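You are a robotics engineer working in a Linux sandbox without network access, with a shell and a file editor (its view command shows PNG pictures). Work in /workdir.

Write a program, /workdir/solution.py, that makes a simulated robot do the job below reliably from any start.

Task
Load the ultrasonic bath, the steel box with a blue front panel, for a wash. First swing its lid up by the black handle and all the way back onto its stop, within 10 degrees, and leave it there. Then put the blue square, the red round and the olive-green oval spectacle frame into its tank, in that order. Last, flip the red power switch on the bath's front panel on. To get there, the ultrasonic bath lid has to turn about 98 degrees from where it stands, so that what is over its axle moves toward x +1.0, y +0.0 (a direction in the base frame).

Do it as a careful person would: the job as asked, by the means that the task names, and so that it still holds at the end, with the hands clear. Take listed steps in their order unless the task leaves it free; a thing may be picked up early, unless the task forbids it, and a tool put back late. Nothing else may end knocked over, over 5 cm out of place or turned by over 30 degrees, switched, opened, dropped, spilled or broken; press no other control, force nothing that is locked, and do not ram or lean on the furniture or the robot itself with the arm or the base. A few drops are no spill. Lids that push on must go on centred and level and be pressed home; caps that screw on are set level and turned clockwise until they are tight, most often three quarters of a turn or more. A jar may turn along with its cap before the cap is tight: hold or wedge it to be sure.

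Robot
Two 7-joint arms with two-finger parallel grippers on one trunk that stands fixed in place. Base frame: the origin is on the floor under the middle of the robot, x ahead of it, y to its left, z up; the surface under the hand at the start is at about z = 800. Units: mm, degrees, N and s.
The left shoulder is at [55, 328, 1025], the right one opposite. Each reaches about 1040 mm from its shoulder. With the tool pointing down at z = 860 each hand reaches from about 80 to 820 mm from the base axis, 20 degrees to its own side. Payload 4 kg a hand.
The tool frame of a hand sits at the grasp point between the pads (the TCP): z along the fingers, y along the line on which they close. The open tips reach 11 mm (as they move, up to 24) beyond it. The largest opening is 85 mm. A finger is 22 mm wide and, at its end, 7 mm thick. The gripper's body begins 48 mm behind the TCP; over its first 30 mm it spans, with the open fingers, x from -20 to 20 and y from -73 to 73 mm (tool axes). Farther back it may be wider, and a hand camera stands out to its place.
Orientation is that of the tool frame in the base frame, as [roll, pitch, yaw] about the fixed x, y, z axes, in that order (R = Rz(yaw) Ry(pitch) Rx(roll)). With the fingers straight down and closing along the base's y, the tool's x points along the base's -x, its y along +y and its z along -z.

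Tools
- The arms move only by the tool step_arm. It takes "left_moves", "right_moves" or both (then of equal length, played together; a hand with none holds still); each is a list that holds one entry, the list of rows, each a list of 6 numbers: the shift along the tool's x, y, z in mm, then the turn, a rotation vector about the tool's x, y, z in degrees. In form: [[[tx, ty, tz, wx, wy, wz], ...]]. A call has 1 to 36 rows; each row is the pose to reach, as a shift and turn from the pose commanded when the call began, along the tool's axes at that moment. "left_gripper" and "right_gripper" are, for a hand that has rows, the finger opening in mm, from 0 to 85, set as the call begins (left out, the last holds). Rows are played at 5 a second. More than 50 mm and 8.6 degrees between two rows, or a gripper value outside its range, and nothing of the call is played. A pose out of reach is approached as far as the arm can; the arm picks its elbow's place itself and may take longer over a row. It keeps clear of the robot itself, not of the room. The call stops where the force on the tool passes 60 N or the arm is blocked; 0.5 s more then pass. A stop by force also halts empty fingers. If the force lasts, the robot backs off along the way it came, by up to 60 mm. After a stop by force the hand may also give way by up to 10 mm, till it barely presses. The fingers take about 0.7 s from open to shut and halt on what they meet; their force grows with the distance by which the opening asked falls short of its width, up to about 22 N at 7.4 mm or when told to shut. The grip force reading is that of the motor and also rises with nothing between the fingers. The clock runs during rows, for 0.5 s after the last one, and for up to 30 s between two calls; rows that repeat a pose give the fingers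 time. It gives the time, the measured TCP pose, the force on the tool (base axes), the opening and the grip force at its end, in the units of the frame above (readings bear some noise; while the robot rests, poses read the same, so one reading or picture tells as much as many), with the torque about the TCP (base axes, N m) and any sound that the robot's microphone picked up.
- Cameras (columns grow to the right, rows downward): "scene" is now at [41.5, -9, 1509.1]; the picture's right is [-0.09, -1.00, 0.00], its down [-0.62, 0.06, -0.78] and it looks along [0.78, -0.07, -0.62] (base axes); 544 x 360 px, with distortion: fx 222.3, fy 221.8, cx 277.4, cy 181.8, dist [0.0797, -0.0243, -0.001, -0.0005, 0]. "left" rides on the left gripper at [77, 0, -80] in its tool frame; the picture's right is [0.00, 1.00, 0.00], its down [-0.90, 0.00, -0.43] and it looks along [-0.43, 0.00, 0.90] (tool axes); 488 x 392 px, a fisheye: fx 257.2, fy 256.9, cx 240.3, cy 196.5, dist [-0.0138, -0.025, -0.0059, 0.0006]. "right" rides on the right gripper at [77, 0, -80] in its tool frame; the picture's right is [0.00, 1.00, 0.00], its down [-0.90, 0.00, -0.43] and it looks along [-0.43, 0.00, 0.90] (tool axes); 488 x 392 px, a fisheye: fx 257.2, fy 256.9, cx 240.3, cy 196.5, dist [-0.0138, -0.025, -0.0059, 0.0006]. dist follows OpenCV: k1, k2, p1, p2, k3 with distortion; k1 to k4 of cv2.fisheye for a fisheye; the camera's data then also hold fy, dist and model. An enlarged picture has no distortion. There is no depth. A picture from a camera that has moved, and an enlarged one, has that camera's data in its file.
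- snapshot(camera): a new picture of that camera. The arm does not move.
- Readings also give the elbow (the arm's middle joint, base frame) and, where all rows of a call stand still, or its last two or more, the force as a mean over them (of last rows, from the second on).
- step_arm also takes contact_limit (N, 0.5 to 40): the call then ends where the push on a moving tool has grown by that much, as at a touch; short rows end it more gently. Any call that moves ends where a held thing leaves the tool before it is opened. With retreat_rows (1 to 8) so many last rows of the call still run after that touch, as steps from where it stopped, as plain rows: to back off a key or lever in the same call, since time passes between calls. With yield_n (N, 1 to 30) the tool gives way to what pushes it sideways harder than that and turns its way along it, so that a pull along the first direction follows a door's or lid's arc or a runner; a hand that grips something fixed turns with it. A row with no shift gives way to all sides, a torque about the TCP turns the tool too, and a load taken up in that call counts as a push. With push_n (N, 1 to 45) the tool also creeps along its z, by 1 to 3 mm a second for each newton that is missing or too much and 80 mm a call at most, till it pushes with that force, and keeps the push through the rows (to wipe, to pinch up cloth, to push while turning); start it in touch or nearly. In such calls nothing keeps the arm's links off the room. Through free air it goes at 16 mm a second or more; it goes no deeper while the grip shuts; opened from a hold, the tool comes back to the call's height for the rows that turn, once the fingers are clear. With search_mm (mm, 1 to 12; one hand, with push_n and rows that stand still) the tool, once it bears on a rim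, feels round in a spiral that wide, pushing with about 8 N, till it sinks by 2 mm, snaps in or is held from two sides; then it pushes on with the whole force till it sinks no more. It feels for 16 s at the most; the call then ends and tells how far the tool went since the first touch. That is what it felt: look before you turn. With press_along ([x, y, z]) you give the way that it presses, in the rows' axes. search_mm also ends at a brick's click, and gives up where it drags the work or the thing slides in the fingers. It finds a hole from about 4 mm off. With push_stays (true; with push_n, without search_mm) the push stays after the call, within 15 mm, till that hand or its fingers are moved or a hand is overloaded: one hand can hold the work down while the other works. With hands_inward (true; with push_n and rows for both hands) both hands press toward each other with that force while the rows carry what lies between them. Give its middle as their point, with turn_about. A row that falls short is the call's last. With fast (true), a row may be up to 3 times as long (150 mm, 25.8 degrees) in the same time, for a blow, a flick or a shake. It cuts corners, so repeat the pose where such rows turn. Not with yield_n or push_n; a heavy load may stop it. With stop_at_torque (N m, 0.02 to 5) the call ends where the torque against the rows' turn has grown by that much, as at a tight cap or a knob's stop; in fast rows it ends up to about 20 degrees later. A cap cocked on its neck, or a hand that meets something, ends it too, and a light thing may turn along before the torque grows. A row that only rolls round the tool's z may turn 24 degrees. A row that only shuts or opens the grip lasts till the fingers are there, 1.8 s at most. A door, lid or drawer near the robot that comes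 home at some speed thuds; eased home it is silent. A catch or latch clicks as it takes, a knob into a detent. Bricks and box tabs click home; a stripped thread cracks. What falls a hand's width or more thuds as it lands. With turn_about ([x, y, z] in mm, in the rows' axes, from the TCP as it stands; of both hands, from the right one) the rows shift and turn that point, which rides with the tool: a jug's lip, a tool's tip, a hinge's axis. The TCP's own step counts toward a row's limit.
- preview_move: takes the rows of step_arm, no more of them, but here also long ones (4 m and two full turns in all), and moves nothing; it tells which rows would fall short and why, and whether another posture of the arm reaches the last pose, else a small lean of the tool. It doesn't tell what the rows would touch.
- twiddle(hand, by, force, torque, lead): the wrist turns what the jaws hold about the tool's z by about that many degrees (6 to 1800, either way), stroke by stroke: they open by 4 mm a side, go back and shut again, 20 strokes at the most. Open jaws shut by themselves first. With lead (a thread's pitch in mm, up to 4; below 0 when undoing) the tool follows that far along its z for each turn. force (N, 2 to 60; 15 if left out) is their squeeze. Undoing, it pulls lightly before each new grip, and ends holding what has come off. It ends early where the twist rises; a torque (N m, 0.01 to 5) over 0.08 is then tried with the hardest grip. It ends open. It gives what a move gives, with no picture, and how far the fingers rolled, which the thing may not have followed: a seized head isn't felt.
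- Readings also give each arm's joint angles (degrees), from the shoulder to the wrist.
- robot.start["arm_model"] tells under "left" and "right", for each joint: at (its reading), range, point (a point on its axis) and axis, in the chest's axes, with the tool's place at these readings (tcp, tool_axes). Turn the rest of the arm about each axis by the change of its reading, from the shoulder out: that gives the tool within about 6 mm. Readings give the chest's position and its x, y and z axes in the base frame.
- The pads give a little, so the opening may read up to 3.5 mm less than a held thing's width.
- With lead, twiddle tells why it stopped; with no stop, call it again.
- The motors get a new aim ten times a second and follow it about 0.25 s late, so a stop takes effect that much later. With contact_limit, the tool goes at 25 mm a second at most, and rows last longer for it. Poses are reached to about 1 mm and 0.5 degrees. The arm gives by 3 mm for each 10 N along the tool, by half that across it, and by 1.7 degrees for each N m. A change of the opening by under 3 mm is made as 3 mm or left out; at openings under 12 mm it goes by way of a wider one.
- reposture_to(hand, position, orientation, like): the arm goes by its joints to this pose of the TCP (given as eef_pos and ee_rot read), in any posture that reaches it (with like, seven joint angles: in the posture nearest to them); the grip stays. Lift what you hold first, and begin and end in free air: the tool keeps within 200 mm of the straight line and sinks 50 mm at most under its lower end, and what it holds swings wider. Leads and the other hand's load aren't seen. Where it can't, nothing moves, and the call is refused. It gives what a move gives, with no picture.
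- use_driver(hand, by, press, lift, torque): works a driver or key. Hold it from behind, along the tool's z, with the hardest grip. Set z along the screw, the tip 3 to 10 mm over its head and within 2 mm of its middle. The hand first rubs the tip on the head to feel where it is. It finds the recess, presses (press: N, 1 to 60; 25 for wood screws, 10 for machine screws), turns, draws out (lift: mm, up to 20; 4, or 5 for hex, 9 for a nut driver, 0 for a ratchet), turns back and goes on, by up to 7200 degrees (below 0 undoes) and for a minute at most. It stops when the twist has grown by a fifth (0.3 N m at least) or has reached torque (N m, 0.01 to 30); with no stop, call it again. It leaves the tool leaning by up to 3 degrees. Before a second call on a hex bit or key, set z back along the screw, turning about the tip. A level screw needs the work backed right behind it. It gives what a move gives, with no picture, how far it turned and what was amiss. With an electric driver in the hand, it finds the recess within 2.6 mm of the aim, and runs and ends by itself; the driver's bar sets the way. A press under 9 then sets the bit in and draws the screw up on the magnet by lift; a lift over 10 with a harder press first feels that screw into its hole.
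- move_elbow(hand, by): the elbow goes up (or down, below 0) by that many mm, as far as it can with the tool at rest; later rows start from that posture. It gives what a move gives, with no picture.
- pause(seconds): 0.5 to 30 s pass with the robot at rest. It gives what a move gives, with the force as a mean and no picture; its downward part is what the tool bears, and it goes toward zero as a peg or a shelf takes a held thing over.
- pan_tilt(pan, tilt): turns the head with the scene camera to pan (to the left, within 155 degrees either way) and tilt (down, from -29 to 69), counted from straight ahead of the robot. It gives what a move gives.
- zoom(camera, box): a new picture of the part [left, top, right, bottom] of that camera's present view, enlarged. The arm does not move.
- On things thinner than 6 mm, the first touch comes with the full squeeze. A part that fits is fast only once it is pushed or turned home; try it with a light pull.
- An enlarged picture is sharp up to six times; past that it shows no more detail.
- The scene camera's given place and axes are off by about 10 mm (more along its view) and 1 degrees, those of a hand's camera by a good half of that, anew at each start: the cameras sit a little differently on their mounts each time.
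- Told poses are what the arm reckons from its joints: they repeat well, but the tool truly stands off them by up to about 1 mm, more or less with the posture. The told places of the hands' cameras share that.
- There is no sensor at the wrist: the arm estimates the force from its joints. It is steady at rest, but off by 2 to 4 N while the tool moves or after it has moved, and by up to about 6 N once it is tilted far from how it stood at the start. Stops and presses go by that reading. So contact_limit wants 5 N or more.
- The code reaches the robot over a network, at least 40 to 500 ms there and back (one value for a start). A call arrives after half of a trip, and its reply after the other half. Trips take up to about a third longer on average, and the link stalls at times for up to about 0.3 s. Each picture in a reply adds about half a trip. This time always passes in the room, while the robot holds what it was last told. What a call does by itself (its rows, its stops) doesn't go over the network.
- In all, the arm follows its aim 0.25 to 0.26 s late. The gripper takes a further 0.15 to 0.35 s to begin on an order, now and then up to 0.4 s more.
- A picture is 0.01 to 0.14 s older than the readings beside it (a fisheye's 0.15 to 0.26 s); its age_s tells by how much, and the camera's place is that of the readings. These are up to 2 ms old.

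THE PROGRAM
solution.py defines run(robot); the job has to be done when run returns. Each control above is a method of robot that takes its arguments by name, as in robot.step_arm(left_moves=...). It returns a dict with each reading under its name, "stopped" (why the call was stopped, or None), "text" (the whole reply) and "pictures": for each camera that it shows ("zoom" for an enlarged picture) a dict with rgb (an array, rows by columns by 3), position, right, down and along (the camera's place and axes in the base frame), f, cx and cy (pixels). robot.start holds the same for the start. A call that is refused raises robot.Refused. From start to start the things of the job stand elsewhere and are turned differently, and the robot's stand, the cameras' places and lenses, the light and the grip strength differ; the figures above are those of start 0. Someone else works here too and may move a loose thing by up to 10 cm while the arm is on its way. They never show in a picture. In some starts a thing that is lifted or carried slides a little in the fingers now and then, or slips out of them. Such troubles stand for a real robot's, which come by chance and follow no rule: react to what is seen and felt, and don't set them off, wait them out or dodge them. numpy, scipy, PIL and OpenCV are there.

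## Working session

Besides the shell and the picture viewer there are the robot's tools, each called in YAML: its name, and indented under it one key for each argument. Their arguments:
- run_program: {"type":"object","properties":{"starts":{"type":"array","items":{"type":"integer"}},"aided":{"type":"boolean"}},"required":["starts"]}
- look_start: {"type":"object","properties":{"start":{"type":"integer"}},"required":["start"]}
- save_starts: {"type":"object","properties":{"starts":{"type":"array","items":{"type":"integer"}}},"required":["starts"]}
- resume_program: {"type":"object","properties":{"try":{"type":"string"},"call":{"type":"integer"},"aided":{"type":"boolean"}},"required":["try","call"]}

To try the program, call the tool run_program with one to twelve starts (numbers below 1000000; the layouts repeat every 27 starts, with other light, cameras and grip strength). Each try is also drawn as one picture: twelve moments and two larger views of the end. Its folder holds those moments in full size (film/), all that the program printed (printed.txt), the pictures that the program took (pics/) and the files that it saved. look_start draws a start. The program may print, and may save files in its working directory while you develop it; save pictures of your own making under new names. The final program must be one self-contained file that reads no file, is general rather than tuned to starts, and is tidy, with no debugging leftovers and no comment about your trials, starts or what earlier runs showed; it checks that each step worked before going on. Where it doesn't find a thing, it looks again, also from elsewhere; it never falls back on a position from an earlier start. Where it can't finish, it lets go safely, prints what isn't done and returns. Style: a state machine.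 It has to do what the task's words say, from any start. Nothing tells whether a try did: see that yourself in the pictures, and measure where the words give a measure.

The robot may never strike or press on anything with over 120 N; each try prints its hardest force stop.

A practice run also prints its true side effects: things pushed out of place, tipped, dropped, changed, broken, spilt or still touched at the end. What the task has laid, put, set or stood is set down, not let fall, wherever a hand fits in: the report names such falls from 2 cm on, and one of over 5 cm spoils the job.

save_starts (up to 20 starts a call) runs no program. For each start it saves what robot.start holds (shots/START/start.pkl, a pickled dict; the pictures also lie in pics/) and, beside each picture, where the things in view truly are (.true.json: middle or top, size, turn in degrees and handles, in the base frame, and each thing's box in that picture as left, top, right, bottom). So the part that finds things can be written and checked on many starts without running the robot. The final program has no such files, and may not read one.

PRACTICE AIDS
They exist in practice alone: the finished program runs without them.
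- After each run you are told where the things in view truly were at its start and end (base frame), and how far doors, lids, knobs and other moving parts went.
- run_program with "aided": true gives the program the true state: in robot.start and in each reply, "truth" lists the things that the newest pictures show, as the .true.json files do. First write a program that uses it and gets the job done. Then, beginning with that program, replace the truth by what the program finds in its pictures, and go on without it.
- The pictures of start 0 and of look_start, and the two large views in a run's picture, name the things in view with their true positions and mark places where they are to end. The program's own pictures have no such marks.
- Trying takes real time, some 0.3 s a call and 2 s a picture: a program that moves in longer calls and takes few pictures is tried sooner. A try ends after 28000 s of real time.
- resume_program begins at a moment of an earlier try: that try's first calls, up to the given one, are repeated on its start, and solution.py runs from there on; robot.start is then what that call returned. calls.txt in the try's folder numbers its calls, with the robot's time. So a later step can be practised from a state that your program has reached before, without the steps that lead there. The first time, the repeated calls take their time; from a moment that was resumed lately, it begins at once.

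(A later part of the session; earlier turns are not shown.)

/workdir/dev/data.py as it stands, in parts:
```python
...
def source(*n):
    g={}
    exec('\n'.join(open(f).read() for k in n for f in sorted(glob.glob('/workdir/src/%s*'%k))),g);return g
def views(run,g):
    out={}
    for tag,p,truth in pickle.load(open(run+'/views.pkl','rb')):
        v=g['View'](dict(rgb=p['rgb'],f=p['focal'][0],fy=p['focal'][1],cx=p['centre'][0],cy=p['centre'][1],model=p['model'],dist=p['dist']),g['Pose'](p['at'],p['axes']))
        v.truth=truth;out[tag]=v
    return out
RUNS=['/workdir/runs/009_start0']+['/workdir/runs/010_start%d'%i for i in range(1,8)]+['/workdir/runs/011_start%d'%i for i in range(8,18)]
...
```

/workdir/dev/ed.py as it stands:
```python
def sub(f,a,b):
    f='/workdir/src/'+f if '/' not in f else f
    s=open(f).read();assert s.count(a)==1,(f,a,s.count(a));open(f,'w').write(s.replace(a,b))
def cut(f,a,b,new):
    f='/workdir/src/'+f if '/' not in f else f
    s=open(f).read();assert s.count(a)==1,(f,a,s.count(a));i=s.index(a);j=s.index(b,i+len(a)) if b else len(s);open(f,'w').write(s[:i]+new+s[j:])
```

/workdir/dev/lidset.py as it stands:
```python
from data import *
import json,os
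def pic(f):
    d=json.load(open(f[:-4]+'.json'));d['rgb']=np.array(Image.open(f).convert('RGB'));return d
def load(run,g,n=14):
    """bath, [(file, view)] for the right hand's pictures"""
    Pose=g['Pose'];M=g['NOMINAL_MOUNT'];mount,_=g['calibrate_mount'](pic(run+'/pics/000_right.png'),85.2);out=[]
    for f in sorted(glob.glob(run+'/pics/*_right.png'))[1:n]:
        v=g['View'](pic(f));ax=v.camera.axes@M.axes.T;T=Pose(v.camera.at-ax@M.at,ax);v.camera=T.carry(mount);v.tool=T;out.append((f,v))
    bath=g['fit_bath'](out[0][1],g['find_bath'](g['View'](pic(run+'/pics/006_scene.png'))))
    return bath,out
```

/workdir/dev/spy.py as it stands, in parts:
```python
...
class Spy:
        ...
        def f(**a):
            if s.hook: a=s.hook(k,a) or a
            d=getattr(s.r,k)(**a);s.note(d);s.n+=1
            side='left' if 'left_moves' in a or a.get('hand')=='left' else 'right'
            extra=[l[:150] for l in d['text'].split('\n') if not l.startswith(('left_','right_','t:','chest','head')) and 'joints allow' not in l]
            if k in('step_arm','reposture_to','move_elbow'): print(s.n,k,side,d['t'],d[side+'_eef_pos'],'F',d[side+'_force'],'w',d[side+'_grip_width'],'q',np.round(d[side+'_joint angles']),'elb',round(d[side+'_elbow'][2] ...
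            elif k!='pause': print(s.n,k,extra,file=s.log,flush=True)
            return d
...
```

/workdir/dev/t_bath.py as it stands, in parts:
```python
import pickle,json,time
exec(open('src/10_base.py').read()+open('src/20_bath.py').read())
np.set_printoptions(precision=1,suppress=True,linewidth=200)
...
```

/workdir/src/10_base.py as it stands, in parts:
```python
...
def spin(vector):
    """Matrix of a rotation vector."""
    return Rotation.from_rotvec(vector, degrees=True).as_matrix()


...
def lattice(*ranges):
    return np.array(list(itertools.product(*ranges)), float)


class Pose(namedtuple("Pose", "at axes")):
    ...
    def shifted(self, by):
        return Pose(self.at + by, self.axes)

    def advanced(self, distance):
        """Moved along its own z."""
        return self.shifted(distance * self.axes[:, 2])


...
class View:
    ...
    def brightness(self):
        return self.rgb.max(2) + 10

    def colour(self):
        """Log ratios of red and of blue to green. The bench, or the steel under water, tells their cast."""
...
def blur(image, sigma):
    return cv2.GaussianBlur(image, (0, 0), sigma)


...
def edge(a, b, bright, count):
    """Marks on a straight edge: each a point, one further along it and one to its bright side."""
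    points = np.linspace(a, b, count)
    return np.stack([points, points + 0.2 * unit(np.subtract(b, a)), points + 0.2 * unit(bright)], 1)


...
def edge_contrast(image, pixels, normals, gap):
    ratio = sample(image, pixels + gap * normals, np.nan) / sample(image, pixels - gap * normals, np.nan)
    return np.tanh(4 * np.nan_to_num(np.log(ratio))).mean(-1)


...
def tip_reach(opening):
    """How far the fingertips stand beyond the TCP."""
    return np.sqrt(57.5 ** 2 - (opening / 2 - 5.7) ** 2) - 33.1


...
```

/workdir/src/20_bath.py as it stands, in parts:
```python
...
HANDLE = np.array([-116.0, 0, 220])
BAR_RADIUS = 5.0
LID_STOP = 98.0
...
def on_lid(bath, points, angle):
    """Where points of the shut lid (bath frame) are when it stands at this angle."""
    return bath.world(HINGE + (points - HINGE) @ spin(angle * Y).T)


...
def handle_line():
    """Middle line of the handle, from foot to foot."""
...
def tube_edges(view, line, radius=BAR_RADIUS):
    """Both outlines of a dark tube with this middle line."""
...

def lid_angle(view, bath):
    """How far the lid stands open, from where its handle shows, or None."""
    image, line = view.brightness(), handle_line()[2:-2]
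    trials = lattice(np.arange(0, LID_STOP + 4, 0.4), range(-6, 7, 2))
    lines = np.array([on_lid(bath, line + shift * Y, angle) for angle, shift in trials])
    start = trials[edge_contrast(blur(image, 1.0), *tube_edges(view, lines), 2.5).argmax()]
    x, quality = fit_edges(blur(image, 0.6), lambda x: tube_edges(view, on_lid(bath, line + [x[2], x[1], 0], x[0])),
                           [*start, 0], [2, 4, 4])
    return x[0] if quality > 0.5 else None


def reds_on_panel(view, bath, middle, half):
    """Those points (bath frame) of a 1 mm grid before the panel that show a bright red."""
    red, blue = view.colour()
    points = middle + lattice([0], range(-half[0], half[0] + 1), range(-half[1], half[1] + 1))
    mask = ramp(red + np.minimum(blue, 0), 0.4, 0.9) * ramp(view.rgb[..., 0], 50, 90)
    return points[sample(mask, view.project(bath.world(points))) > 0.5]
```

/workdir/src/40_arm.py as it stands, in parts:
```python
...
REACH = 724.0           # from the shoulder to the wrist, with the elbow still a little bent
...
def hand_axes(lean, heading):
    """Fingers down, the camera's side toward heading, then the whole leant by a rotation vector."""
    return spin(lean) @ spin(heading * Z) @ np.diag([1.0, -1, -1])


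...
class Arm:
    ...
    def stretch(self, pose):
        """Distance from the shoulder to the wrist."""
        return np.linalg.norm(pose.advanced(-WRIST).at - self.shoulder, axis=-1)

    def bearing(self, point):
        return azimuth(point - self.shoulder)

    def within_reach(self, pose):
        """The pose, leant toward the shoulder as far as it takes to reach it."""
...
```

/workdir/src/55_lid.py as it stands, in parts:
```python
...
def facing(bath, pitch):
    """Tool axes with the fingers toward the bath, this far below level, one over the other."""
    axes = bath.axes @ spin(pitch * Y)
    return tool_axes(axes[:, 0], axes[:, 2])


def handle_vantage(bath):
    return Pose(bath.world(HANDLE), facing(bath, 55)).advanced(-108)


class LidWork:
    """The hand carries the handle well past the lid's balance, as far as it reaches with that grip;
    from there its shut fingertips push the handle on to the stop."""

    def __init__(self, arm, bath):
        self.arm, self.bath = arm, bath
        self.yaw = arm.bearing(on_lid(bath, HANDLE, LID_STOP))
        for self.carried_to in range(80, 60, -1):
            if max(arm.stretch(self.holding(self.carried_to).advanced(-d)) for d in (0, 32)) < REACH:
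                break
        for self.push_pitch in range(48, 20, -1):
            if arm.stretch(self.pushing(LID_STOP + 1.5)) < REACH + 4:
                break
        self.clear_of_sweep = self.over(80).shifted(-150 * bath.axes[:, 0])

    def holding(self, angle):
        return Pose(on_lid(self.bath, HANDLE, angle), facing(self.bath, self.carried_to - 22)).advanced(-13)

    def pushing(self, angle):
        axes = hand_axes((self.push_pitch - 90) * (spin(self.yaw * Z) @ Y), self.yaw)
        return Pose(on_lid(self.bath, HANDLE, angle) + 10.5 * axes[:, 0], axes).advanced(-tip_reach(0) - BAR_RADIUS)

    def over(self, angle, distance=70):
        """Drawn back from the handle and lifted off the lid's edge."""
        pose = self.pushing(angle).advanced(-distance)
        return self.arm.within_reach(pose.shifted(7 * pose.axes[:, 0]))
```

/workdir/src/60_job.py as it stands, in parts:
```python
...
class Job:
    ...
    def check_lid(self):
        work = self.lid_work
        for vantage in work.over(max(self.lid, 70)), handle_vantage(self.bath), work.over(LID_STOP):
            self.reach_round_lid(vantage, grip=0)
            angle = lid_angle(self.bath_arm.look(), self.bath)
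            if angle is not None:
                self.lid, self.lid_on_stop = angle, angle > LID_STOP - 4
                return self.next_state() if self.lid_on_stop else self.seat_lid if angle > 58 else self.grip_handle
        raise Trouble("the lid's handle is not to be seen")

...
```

View /workdir/pics/m2.png

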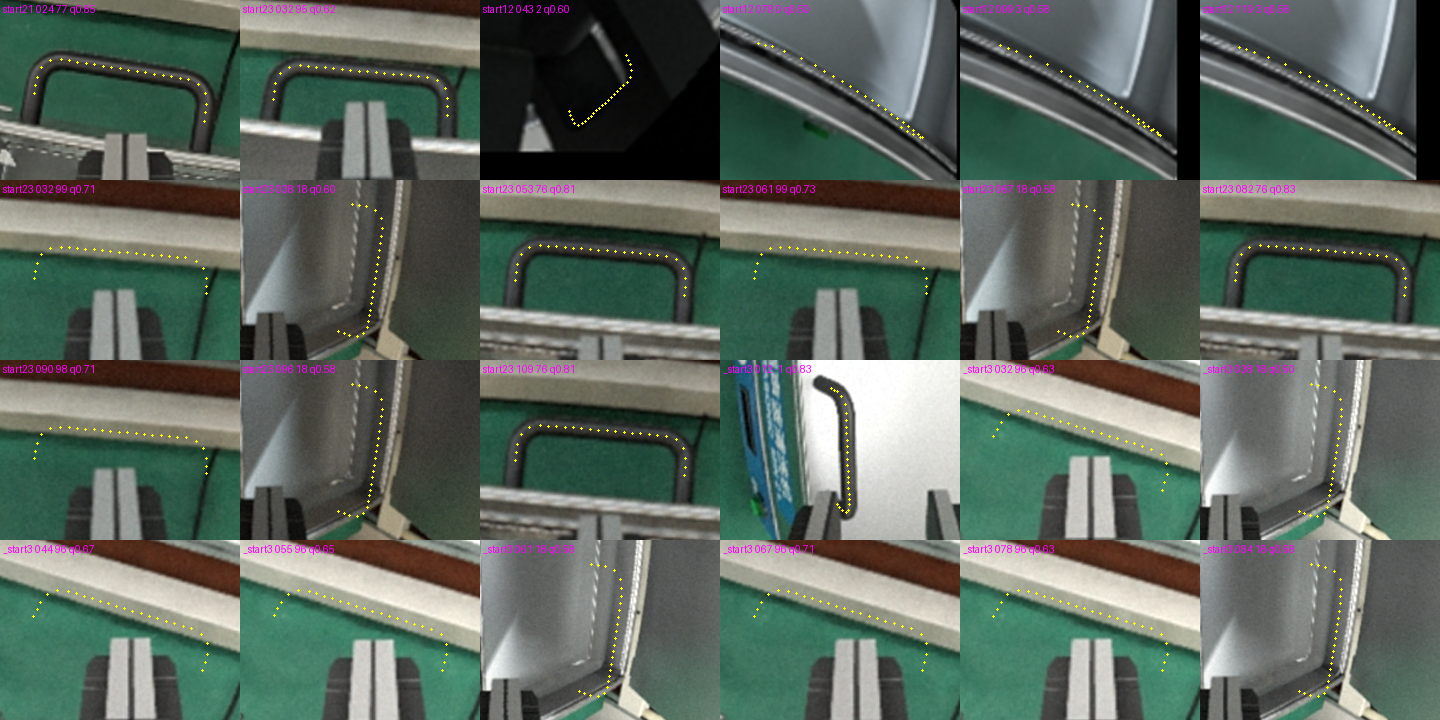

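```bash
cd /workdir/dev && python - <<'EOF'
from ed import *
cut('20_bath.py','def lid_angle(view, bath):','def reds_on_panel','''def lid_angle(view, bath):
    """How far the lid stands open, from where its handle shows, or None."""
    image = view.brightness() * np.exp(2 * np.maximum(np.hypot(*view.colour()) - 0.12, 0))     # only greys stay dark
    line = handle_line()[2:-2]
    trials = lattice(np.arange(-1.2, LID_STOP + 4, 0.4), range(-12, 13, 2))
    lines = np.array([on_lid(bath, line + shift * Y, angle) for angle, shift in trials])
    contrast = edge_contrast(blur(image, 1.0), *tube_edges(view, lines), 2.5)
    return max(trials[contrast > contrast.max() - 0.01, 0].mean(), 0) if contrast.max() > 0.85 else None


''')
cut('55_lid.py','class LidWork:',None,'''class LidWork:
    """The hand carries the handle well past the lid's balance, as far as it reaches with that grip;
    from there its shut fingertips push the handle on to the stop."""

    def __init__(self, arm, bath):
        self.arm, self.bath = arm, bath
        for self.carried_to in range(80, 60, -1):
            if max(arm.stretch(self.holding(self.carried_to).advanced(-d)) for d in (0, 32)) < REACH:
                break
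        self.clear_of_sweep = self.over(80).shifted(-150 * bath.axes[:, 0])

    def holding(self, angle):
        return Pose(on_lid(self.bath, HANDLE, angle), facing(self.bath, self.carried_to - 22)).advanced(-13)

    def pushing(self, angle):
        """Fingertips on the bar, as steep as the arm reaches. They ride up as the lid's edge nears them."""
        yaw = self.arm.bearing(on_lid(self.bath, HANDLE, LID_STOP))
        for pitch in np.arange(48, 20, -0.5):
            axes = hand_axes((pitch - 90) * (spin(yaw * Z) @ Y), yaw)
            tips = on_lid(self.bath, HANDLE, angle) + np.interp(angle, (82, LID_STOP), (3, 7.5)) * axes[:, 0]
            pose = Pose(tips, axes).advanced(-tip_reach(0) - BAR_RADIUS)
            if self.arm.stretch(pose) < REACH:
                break
        return pose

    def over(self, angle, distance=70):
        """Drawn back from the handle and lifted off the lid's edge."""
        pose = self.pushing(angle).advanced(-distance)
        return self.arm.within_reach(pose.shifted(7 * pose.axes[:, 0]))
''')
sub('60_job.py',"        for vantage in work.over(max(self.lid, 70)), handle_vantage(self.bath), work.over(LID_STOP):",
"        for vantage in *map(work.over, (max(self.lid, 70), work.carried_to, LID_STOP)), handle_vantage(self.bath):")
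EOF
cat > t13b.py <<'EOF'
from lidset import *
g=source(10,20,30);o=[]
for run in sorted(glob.glob('/workdir/runs/01[234]_*')):
    bath,V=load(run,g,16 if '014' in run else 4)
    print(run[-11:],[(f[-13:-10],round(float(a),1)) for f,v in V for a in[g['lid_angle'](v,bath)] if a is not None])
for r in RUNS:
    V=views(r,g);bath=g['fit_bath'](V['handle'],g['find_bath'](V['scene']))
    o.append([(g['lid_angle'](V[t],bath) if g['lid_angle'](V[t],bath) is not None else np.nan)-V[t].truth['ultrasonic bath lid']['now'] for t in('handle','lid1','lid2')])
print(np.min(o,0),np.max(o,0))
EOF
python t13b.py; cd ..; sed -n 84,152p runs/014_start12/log.txt | grep -v "preview\|snapshot" | cut -c1-200
```

```text
012_start18 [('012', 0.0), ('024', 76.0), ('032', 97.8)]
013_start19 [('012', 0.0), ('024', 78.6), ('032', 98.4)]
013_start20 [('012', 0.0), ('024', 77.4), ('032', 98.1)]
013_start21 [('012', 0.0), ('024', 76.8), ('032', 97.7)]
013_start22 [('012', 0.0), ('024', 80.2), ('032', 98.0)]
013_start23 [('012', 0.0), ('024', 77.0), ('032', 95.6)]
013_start24 [('012', 0.0), ('024', 75.2), ('032', 97.8)]
013_start25 [('012', 0.0), ('024', 76.8), ('032', 98.0)]
013_start26 [('012', 0.0), ('024', 80.2), ('032', 98.0)]
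014_start12 [('012', 0.0), ('024', 80.2)]
014_start23 [('012', 0.0), ('024', 77.0), ('053', 76.0), ('082', 76.0), ('109', 76.0)]
/014_start3 [('012', 0.0), ('024', 71.0), ('098', 71.5), ('106', 98.2)]
/014_start7 [('012', 0.0), ('024', 73.0), ('032', 97.4)]
[ 0.   -0.33 -0.9 ] [0.   0.33 0.4 ]
# ===== recover square
52 step_arm right 114.0 [427.3, -25.8, 1065.3] F [0.9, 0.0, -1.8] w 0.0 q [ 12.  30. -49.  72.  23.  87.  -4.] elb 1390 []
53 step_arm right 116.0 [427.3, -25.8, 1065.3] F [0.8, 0.0, -1.8] w 8.0 q [ 12.  30. -49.  72.  23.  87.  -4.] elb 1390 []
54 step_arm right 117.2 [427.4, -25.6, 1135.3] F [0.3, -0.5, -2.6] w 8.0 q [ 15.  29. -49.  60.  22.  99.  -1.] elb 1394 []
55 step_arm right 121.8 [420.1, -530.1, 1139.4] F [0.5, -1.3, -0.9] w 8.0 q [-43.  14. -19.  73.   4.  93. -20.] elb 1433 []
# ===== locate_frame square
56 pan_tilt []
57 zoom ['2.88 times; it has an f, cx and cy of its own']
# search_frame blue square frame 0.80413437 [390.3   9.6 808.6] y[97 24 -8] z[-25  97  -3]
#       true [408.0, 15.0, 807.0] -167.0 90
# search_frame red round frame 0.9285156 [353.2 123.2 821.6] y[ -1 100   0] z[ -3   0 100]
#       true [367.0, 130.0, 827.0] -90.0 0
# search_frame olive oval frame 0.8803666 [411.3 122.9 819.5] y[  0 100  -1] z[  0   1 100]
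#       true [428.0, 130.0, 824.0] -90.0 1
# ===== view_frame square
# plan_transfer  right w43 o65 pick [356.5   1.  827.2] [ 0.  -0.   0.  14.1]
59 step_arm right 130.4 [417.4, -97.9, 1065.0] F [0.0, -0.6, -2.1] w 59.5 q [  3.  22. -44.  82.  15.  82. -33.] elb 1418 []
62 step_arm right 133.4 [389.7, 9.7, 1064.8] F [1.5, -0.5, -1.2] w 59.5 q [ 20.  29. -44.  73.  20.  86. -48.] elb 1396 []
# search_frame blue square frame 0.8312408 [407.5  17.  806.8] y[97 23  3] z[-21  95 -21]
#       true [408.0, 15.0, 807.0] -167.0 90
# search_frame red round frame 0.8671424 [366.4 133.3 827.5] y[  0 100  -3] z[  7   3 100]
#       true [367.0, 130.0, 827.0] -90.0 0
# search_frame olive oval frame 0.91643685 [426.4 133.6 820. ] y[  0 100   0] z[  0   0 100]
#       true [428.0, 130.0, 824.0] -90.0 1
# ===== pick_frame square
# plan_transfer  right w42 o54 pick [440.9  24.2 828. ] [ 0.9 -3.9  0.  13. ]
66 step_arm right 139.3 [437.9, 24.0, 1065.0] F [-0.5, -1.2, -0.2] w 54.7 q [ 22.  32. -41.  68.  24.  85. -47.] elb 1385 []
67 step_arm right 147.8 [437.9, 23.1, 872.6] F [0.1, -1.6, -1.0] w 54.7 q [ 23.  41. -36.  90.  31.  56. -56.] elb 1345 []
# confirm_frame blue square frame 0.8288314 [407.6  17.1 806.5] y[98 22  1] z[-21  95 -24]
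#       true [408.0, 15.0, 807.0] -167.0 90
70 step_arm right 150.4 [437.9, 23.8, 873.0] F [-0.4, -1.0, -1.1] w 54.7 q [ 23.  41. -36.  90.  31.  56. -56.] elb 1345 []
71 step_arm right 152.9 [440.4, 24.8, 841.1] F [-0.8, -1.2, 1.5] w 54.7 q [ 23.  44. -35.  91.  34.  52. -58.] elb 1330 ["stopped in row 2 (right hand): the force on the tool changed by as much as was
# TROUBLE the fingers met something beside the blue square frame
# ===== recover square
72 step_arm right 154.9 [440.6, 24.3, 840.2] F [-0.8, -1.2, -1.1] w 62.7 q [ 23.  44. -35.  91.  34.  52. -58.] elb 1330 []
73 step_arm right 156.9 [435.5, 23.2, 909.5] F [1.3, -2.0, -0.7] w 62.7 q [ 22.  38. -38.  87.  29.  61. -54.] elb 1358 []
74 step_arm right 162.2 [420.6, -528.3, 1142.9] F [0.8, -1.9, -0.3] w 62.7 q [-41.  14. -17.  73.   5.  94. -20.] elb 1433 []
# ===== view_frame square
# plan_transfer  right w42 o64 pick [373.6   8.6 827.3] [ 0. -0.  0. 13.]
76 step_arm right 167.5 [431.3, -90.6, 1063.5] F [-0.2, -1.1, -0.9] w 60.2 q [  6.  23. -41.  80.  16.  83. -34.] elb 1412 []
79 step_arm right 170.4 [408.3, 16.5, 1064.5] F [0.4, -0.6, -1.8] w 60.2 q [ 23.  31. -41.  69.  20.  88. -47.] elb 1388 []
# search_frame blue square frame 0.82101053 [406.9  17.4 807. ] y[98 22  2] z[-21  96 -17]
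#       true [408.0, 15.0, 807.0] -167.0 90
# search_frame red round frame 0.8455846 [365.1 134.4 824.8] y[  0 100   1] z[  7  -1 100]
#       true [367.0, 130.0, 827.0] -90.0 0
# search_frame olive oval frame 0.93112665 [426.2 139.1 823.8] y[  1 100  -3] z[  4   3 100]
#       true [427.0, 136.0, 824.0] -91.0 1
# ===== pick_frame square
# plan_transfer  right w43 o55 pick [440.3  24.4 828. ] [ 0.9 -3.9  0.  12.5]
83 step_arm right 176.7 [437.2, 24.3, 1065.1] F [1.9, -0.7, -0.4] w 54.7 q [ 23.  31. -39.  68.  22.  85. -47.] elb 1387 []
84 step_arm right 185.2 [437.3, 22.1, 872.0] F [0.7, -1.8, -0.9] w 54.7 q [ 23.  41. -35.  90.  31.  56. -56.] elb 1345 []
# confirm_frame blue square frame 0.80573624 [407.1  16.8 807.7] y[98 22  3] z[-21  96 -21]
#       true [408.0, 15.0, 807.0] -167.0 90
87 step_arm right 187.8 [437.0, 23.5, 872.5] F [0.5, -2.0, -0.4] w 54.7 q [ 23.  41. -35.  90.  31.  56. -56.] elb 1345 []
88 step_arm right 190.3 [439.5, 24.4, 841.8] F [-0.9, -0.6, 1.3] w 55.0 q [ 24.  43. -33.  91.  32.  52. -57.] elb 1333 ["stopped in row 2 (right hand): the force on the tool changed by as much as was
# TROUBLE the fingers met something beside the blue square frame
# ===== recover square
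89 step_arm right 192.3 [439.4, 23.0, 840.8] F [-0.2, -1.0, -0.5] w 63.4 q [ 24.  43. -33.  91.  32.  52. -57.] elb 1333 []
90 step_arm right 193.6 [435.0, 23.3, 911.1] F [1.2, 0.3, -1.0] w 63.4 q [ 23.  38. -36.  87.  27.  61. -53.] elb 1360 []
```

```bash
cd /workdir && sed -n '107,$p' runs/014_start3/log.txt | grep "^#" | grep -v "find_\|plan_transfer  None" | cut -c1-150 | awk '/=====/{print;next} /search_frame|confirm/{if($6>0.3||$7>0.3||1)print;next} {print}' | sed -n 24,112p
```

```text
# TROUBLE practice drop
# ===== recover square
# ===== locate_frame square
# search_frame blue square frame 0.8534121 [ 406.7 -119.8  825.5] y[-99 -16  -2] z[ -2  28 -96]
#       true [390.0, -133.0, 821.0] 8.0 164
# search_frame red round frame 0.00 None
#       true [394.0, 280.0, 827.0] -90.0 0
# search_frame olive oval frame 0.62984955 [706.3 168.3 828.3] y[ 98  10 -15] z[14 13 98]
#       true [455.0, 280.0, 824.0] -90.0 1
# ===== view_frame square
# plan_transfer  right w26 o48 pick [ 407.1 -122.1  828.9] [ 0.  -0.   0.   9.2]
# search_frame blue square frame 0.7631871 [ 392.5 -132.3  821.7] y[-99 -13  -1] z[ -2  24 -97]
#       true [390.0, -133.0, 821.0] 8.0 164
# search_frame red round frame 0.00 None
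#       true [394.0, 280.0, 827.0] -90.0 0
# search_frame olive oval frame 0.00 None
#       true [455.0, 280.0, 824.0] -90.0 1
# ===== pick_frame square
# plan_transfer  right w26 o48 pick [ 392.8 -135.1  828.9] [ 0.  -0.   0.   7.6]
# confirm_frame blue square frame 0.75883365 [ 391.8 -132.4  822.9] y[-99 -14   0] z[ -4  24 -97]
#       true [390.0, -133.0, 821.0] 8.0 164
# ===== lift_frame square
# confirm_frame blue square frame 0.5612938 [ 399.6 -131.5 1057. ] y[-99 -12  -5] z[  2  24 -97]
#       true [391.0, -139.0, 1044.0] 8.0 179
# ===== set_down_frame square
# ===== set_down_frame square
# ===== check_tank square
# search_frame blue square frame 0.93625915 [656.1 -63.8 915.2] y[-100    0    0] z[  0  10 -99]
#       true [654.0, -65.0, 915.0] 1.0 180
# ===== count_frame square
# ===== view_frame round
# plan_transfer  right w25 o47 pick [398.9 280.1 850.3] [ 4. -0.  0. 90.]
# search_frame red round frame 0.87756634 [392.9 281.4 825.7] y[  0 100   0] z[ -7   0 100]
#       true [394.0, 280.0, 827.0] -90.0 0
# search_frame olive oval frame 0.81180423 [453.9 281.6 820.7] y[  0 100   1] z[ -3  -1 100]
#       true [455.0, 280.0, 824.0] -90.0 1
# ===== pick_frame round
# plan_transfer  right w25 o47 pick [398.6 280.4 850.3] [ 4. -0.  0. 90.]
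# confirm_frame red round frame 0.85958433 [393.  280.7 825. ] y[  0 100   0] z[ -3   0 100]
#       true [394.0, 280.0, 827.0] -90.0 0
# ===== lift_frame round
# confirm_frame red round frame 0.9421142 [ 394.2  282.4 1040.7] y[-5 99 15] z[ -8 -15  99]
#       true [395.0, 281.0, 1040.0] -87.0 9
# ===== set_down_frame round
# TROUBLE practice drop
# ===== recover round
# ===== locate_frame round
# search_frame blue square frame 0.9479459 [652.1 -64.9 905.4] y[-100   -2    0] z[   0    0 -100]
#       true [654.0, -65.0, 915.0] 1.0 180
# search_frame red round frame 0.8352328 [664.5  12.  897.4] y[100   4   0] z[ -4  99 -14]
#       true [665.0, 10.0, 901.0] -178.0 90
# ===== view_frame round
# plan_transfer  right w47 o69 pick [697.   12.9 918.8] [  0.5 -12.    0.    2.2]
# search_frame blue square frame 0.9380481 [654.8 -63.4 914.1] y[-100   -1    2] z[  -2    0 -100]
#       true [654.0, -65.0, 915.0] 1.0 180
# search_frame red round frame 0.8306654 [665.2  11.5 900.6] y[100   4  -3] z[ -4  99 -14]
#       true [665.0, 10.0, 901.0] -178.0 90
# plan_transfer  right w47 o69 pick [697.8  12.5 918.8] [  0.5 -12.    0.    2.4]
# ===== pick_frame round
# plan_transfer  right w47 o69 pick [697.8  12.5 918.8] [  0.5 -12.    0.    2.4]
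# confirm_frame red round frame 0.72334856 [664.5  11.4 900.6] y[100   4  -3] z[ -4  99 -14]
#       true [665.0, 10.0, 901.0] -178.0 90
# ===== lift_frame round
# confirm_frame red round frame 0.86592275 [ 655.2   11.2 1039.3] y[100   7  -6] z[ -7 100  -3]
#       true [657.0, 11.0, 1042.0] -177.0 87
# ===== set_down_frame round
# ===== check_tank round
# search_frame blue square frame 0.921722 [655.9 -63.5 912.5] y[-100   -1    0] z[   0    0 -100]
#       true [654.0, -65.0, 915.0] 1.0 180
# search_frame red round frame 0.81376374 [658.1 -11.5 897.4] y[96 27 -6] z[-27  95 -17]
#       true [658.0, -13.0, 901.0] -164.0 90
# ===== count_frame round
# ===== view_frame oval
# plan_transfer  left w25 o47 pick [459.7 281.6 846.5] [  0.  -0.   0. -90.]
# search_frame olive oval frame 0.8804627 [451.1 280.9 825.7] y[  1 100   5] z[ -3  -5 100]
#       true [455.0, 280.0, 824.0] -90.0 1
# ===== pick_frame oval
# plan_transfer  left w25 o47 pick [457.  280.9 848.4] [  0.   -0.    0.  -90.6]
# confirm_frame olive oval frame 0.8878249 [451.1 280.9 824.4] y[  1 100   5] z[  0  -5 100]
#       true [455.0, 280.0, 824.0] -90.0 1
# ===== lift_frame oval
# confirm_frame olive oval frame 0.9273699 [ 449.9  279.5 1039.4] y[-1 99 11] z[ -4 -11  99]
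#       true [452.0, 280.0, 1040.0] -88.0 1
# ===== set_down_frame oval
# TROUBLE practice drop
# ===== recover oval
# ===== locate_frame oval
# search_frame olive oval frame 0.8323759 [427.  260.9 813.6] y[ 43  90 -12] z[-90  41 -15]
#       true [414.0, 235.0, 819.0] -118.0 98
```

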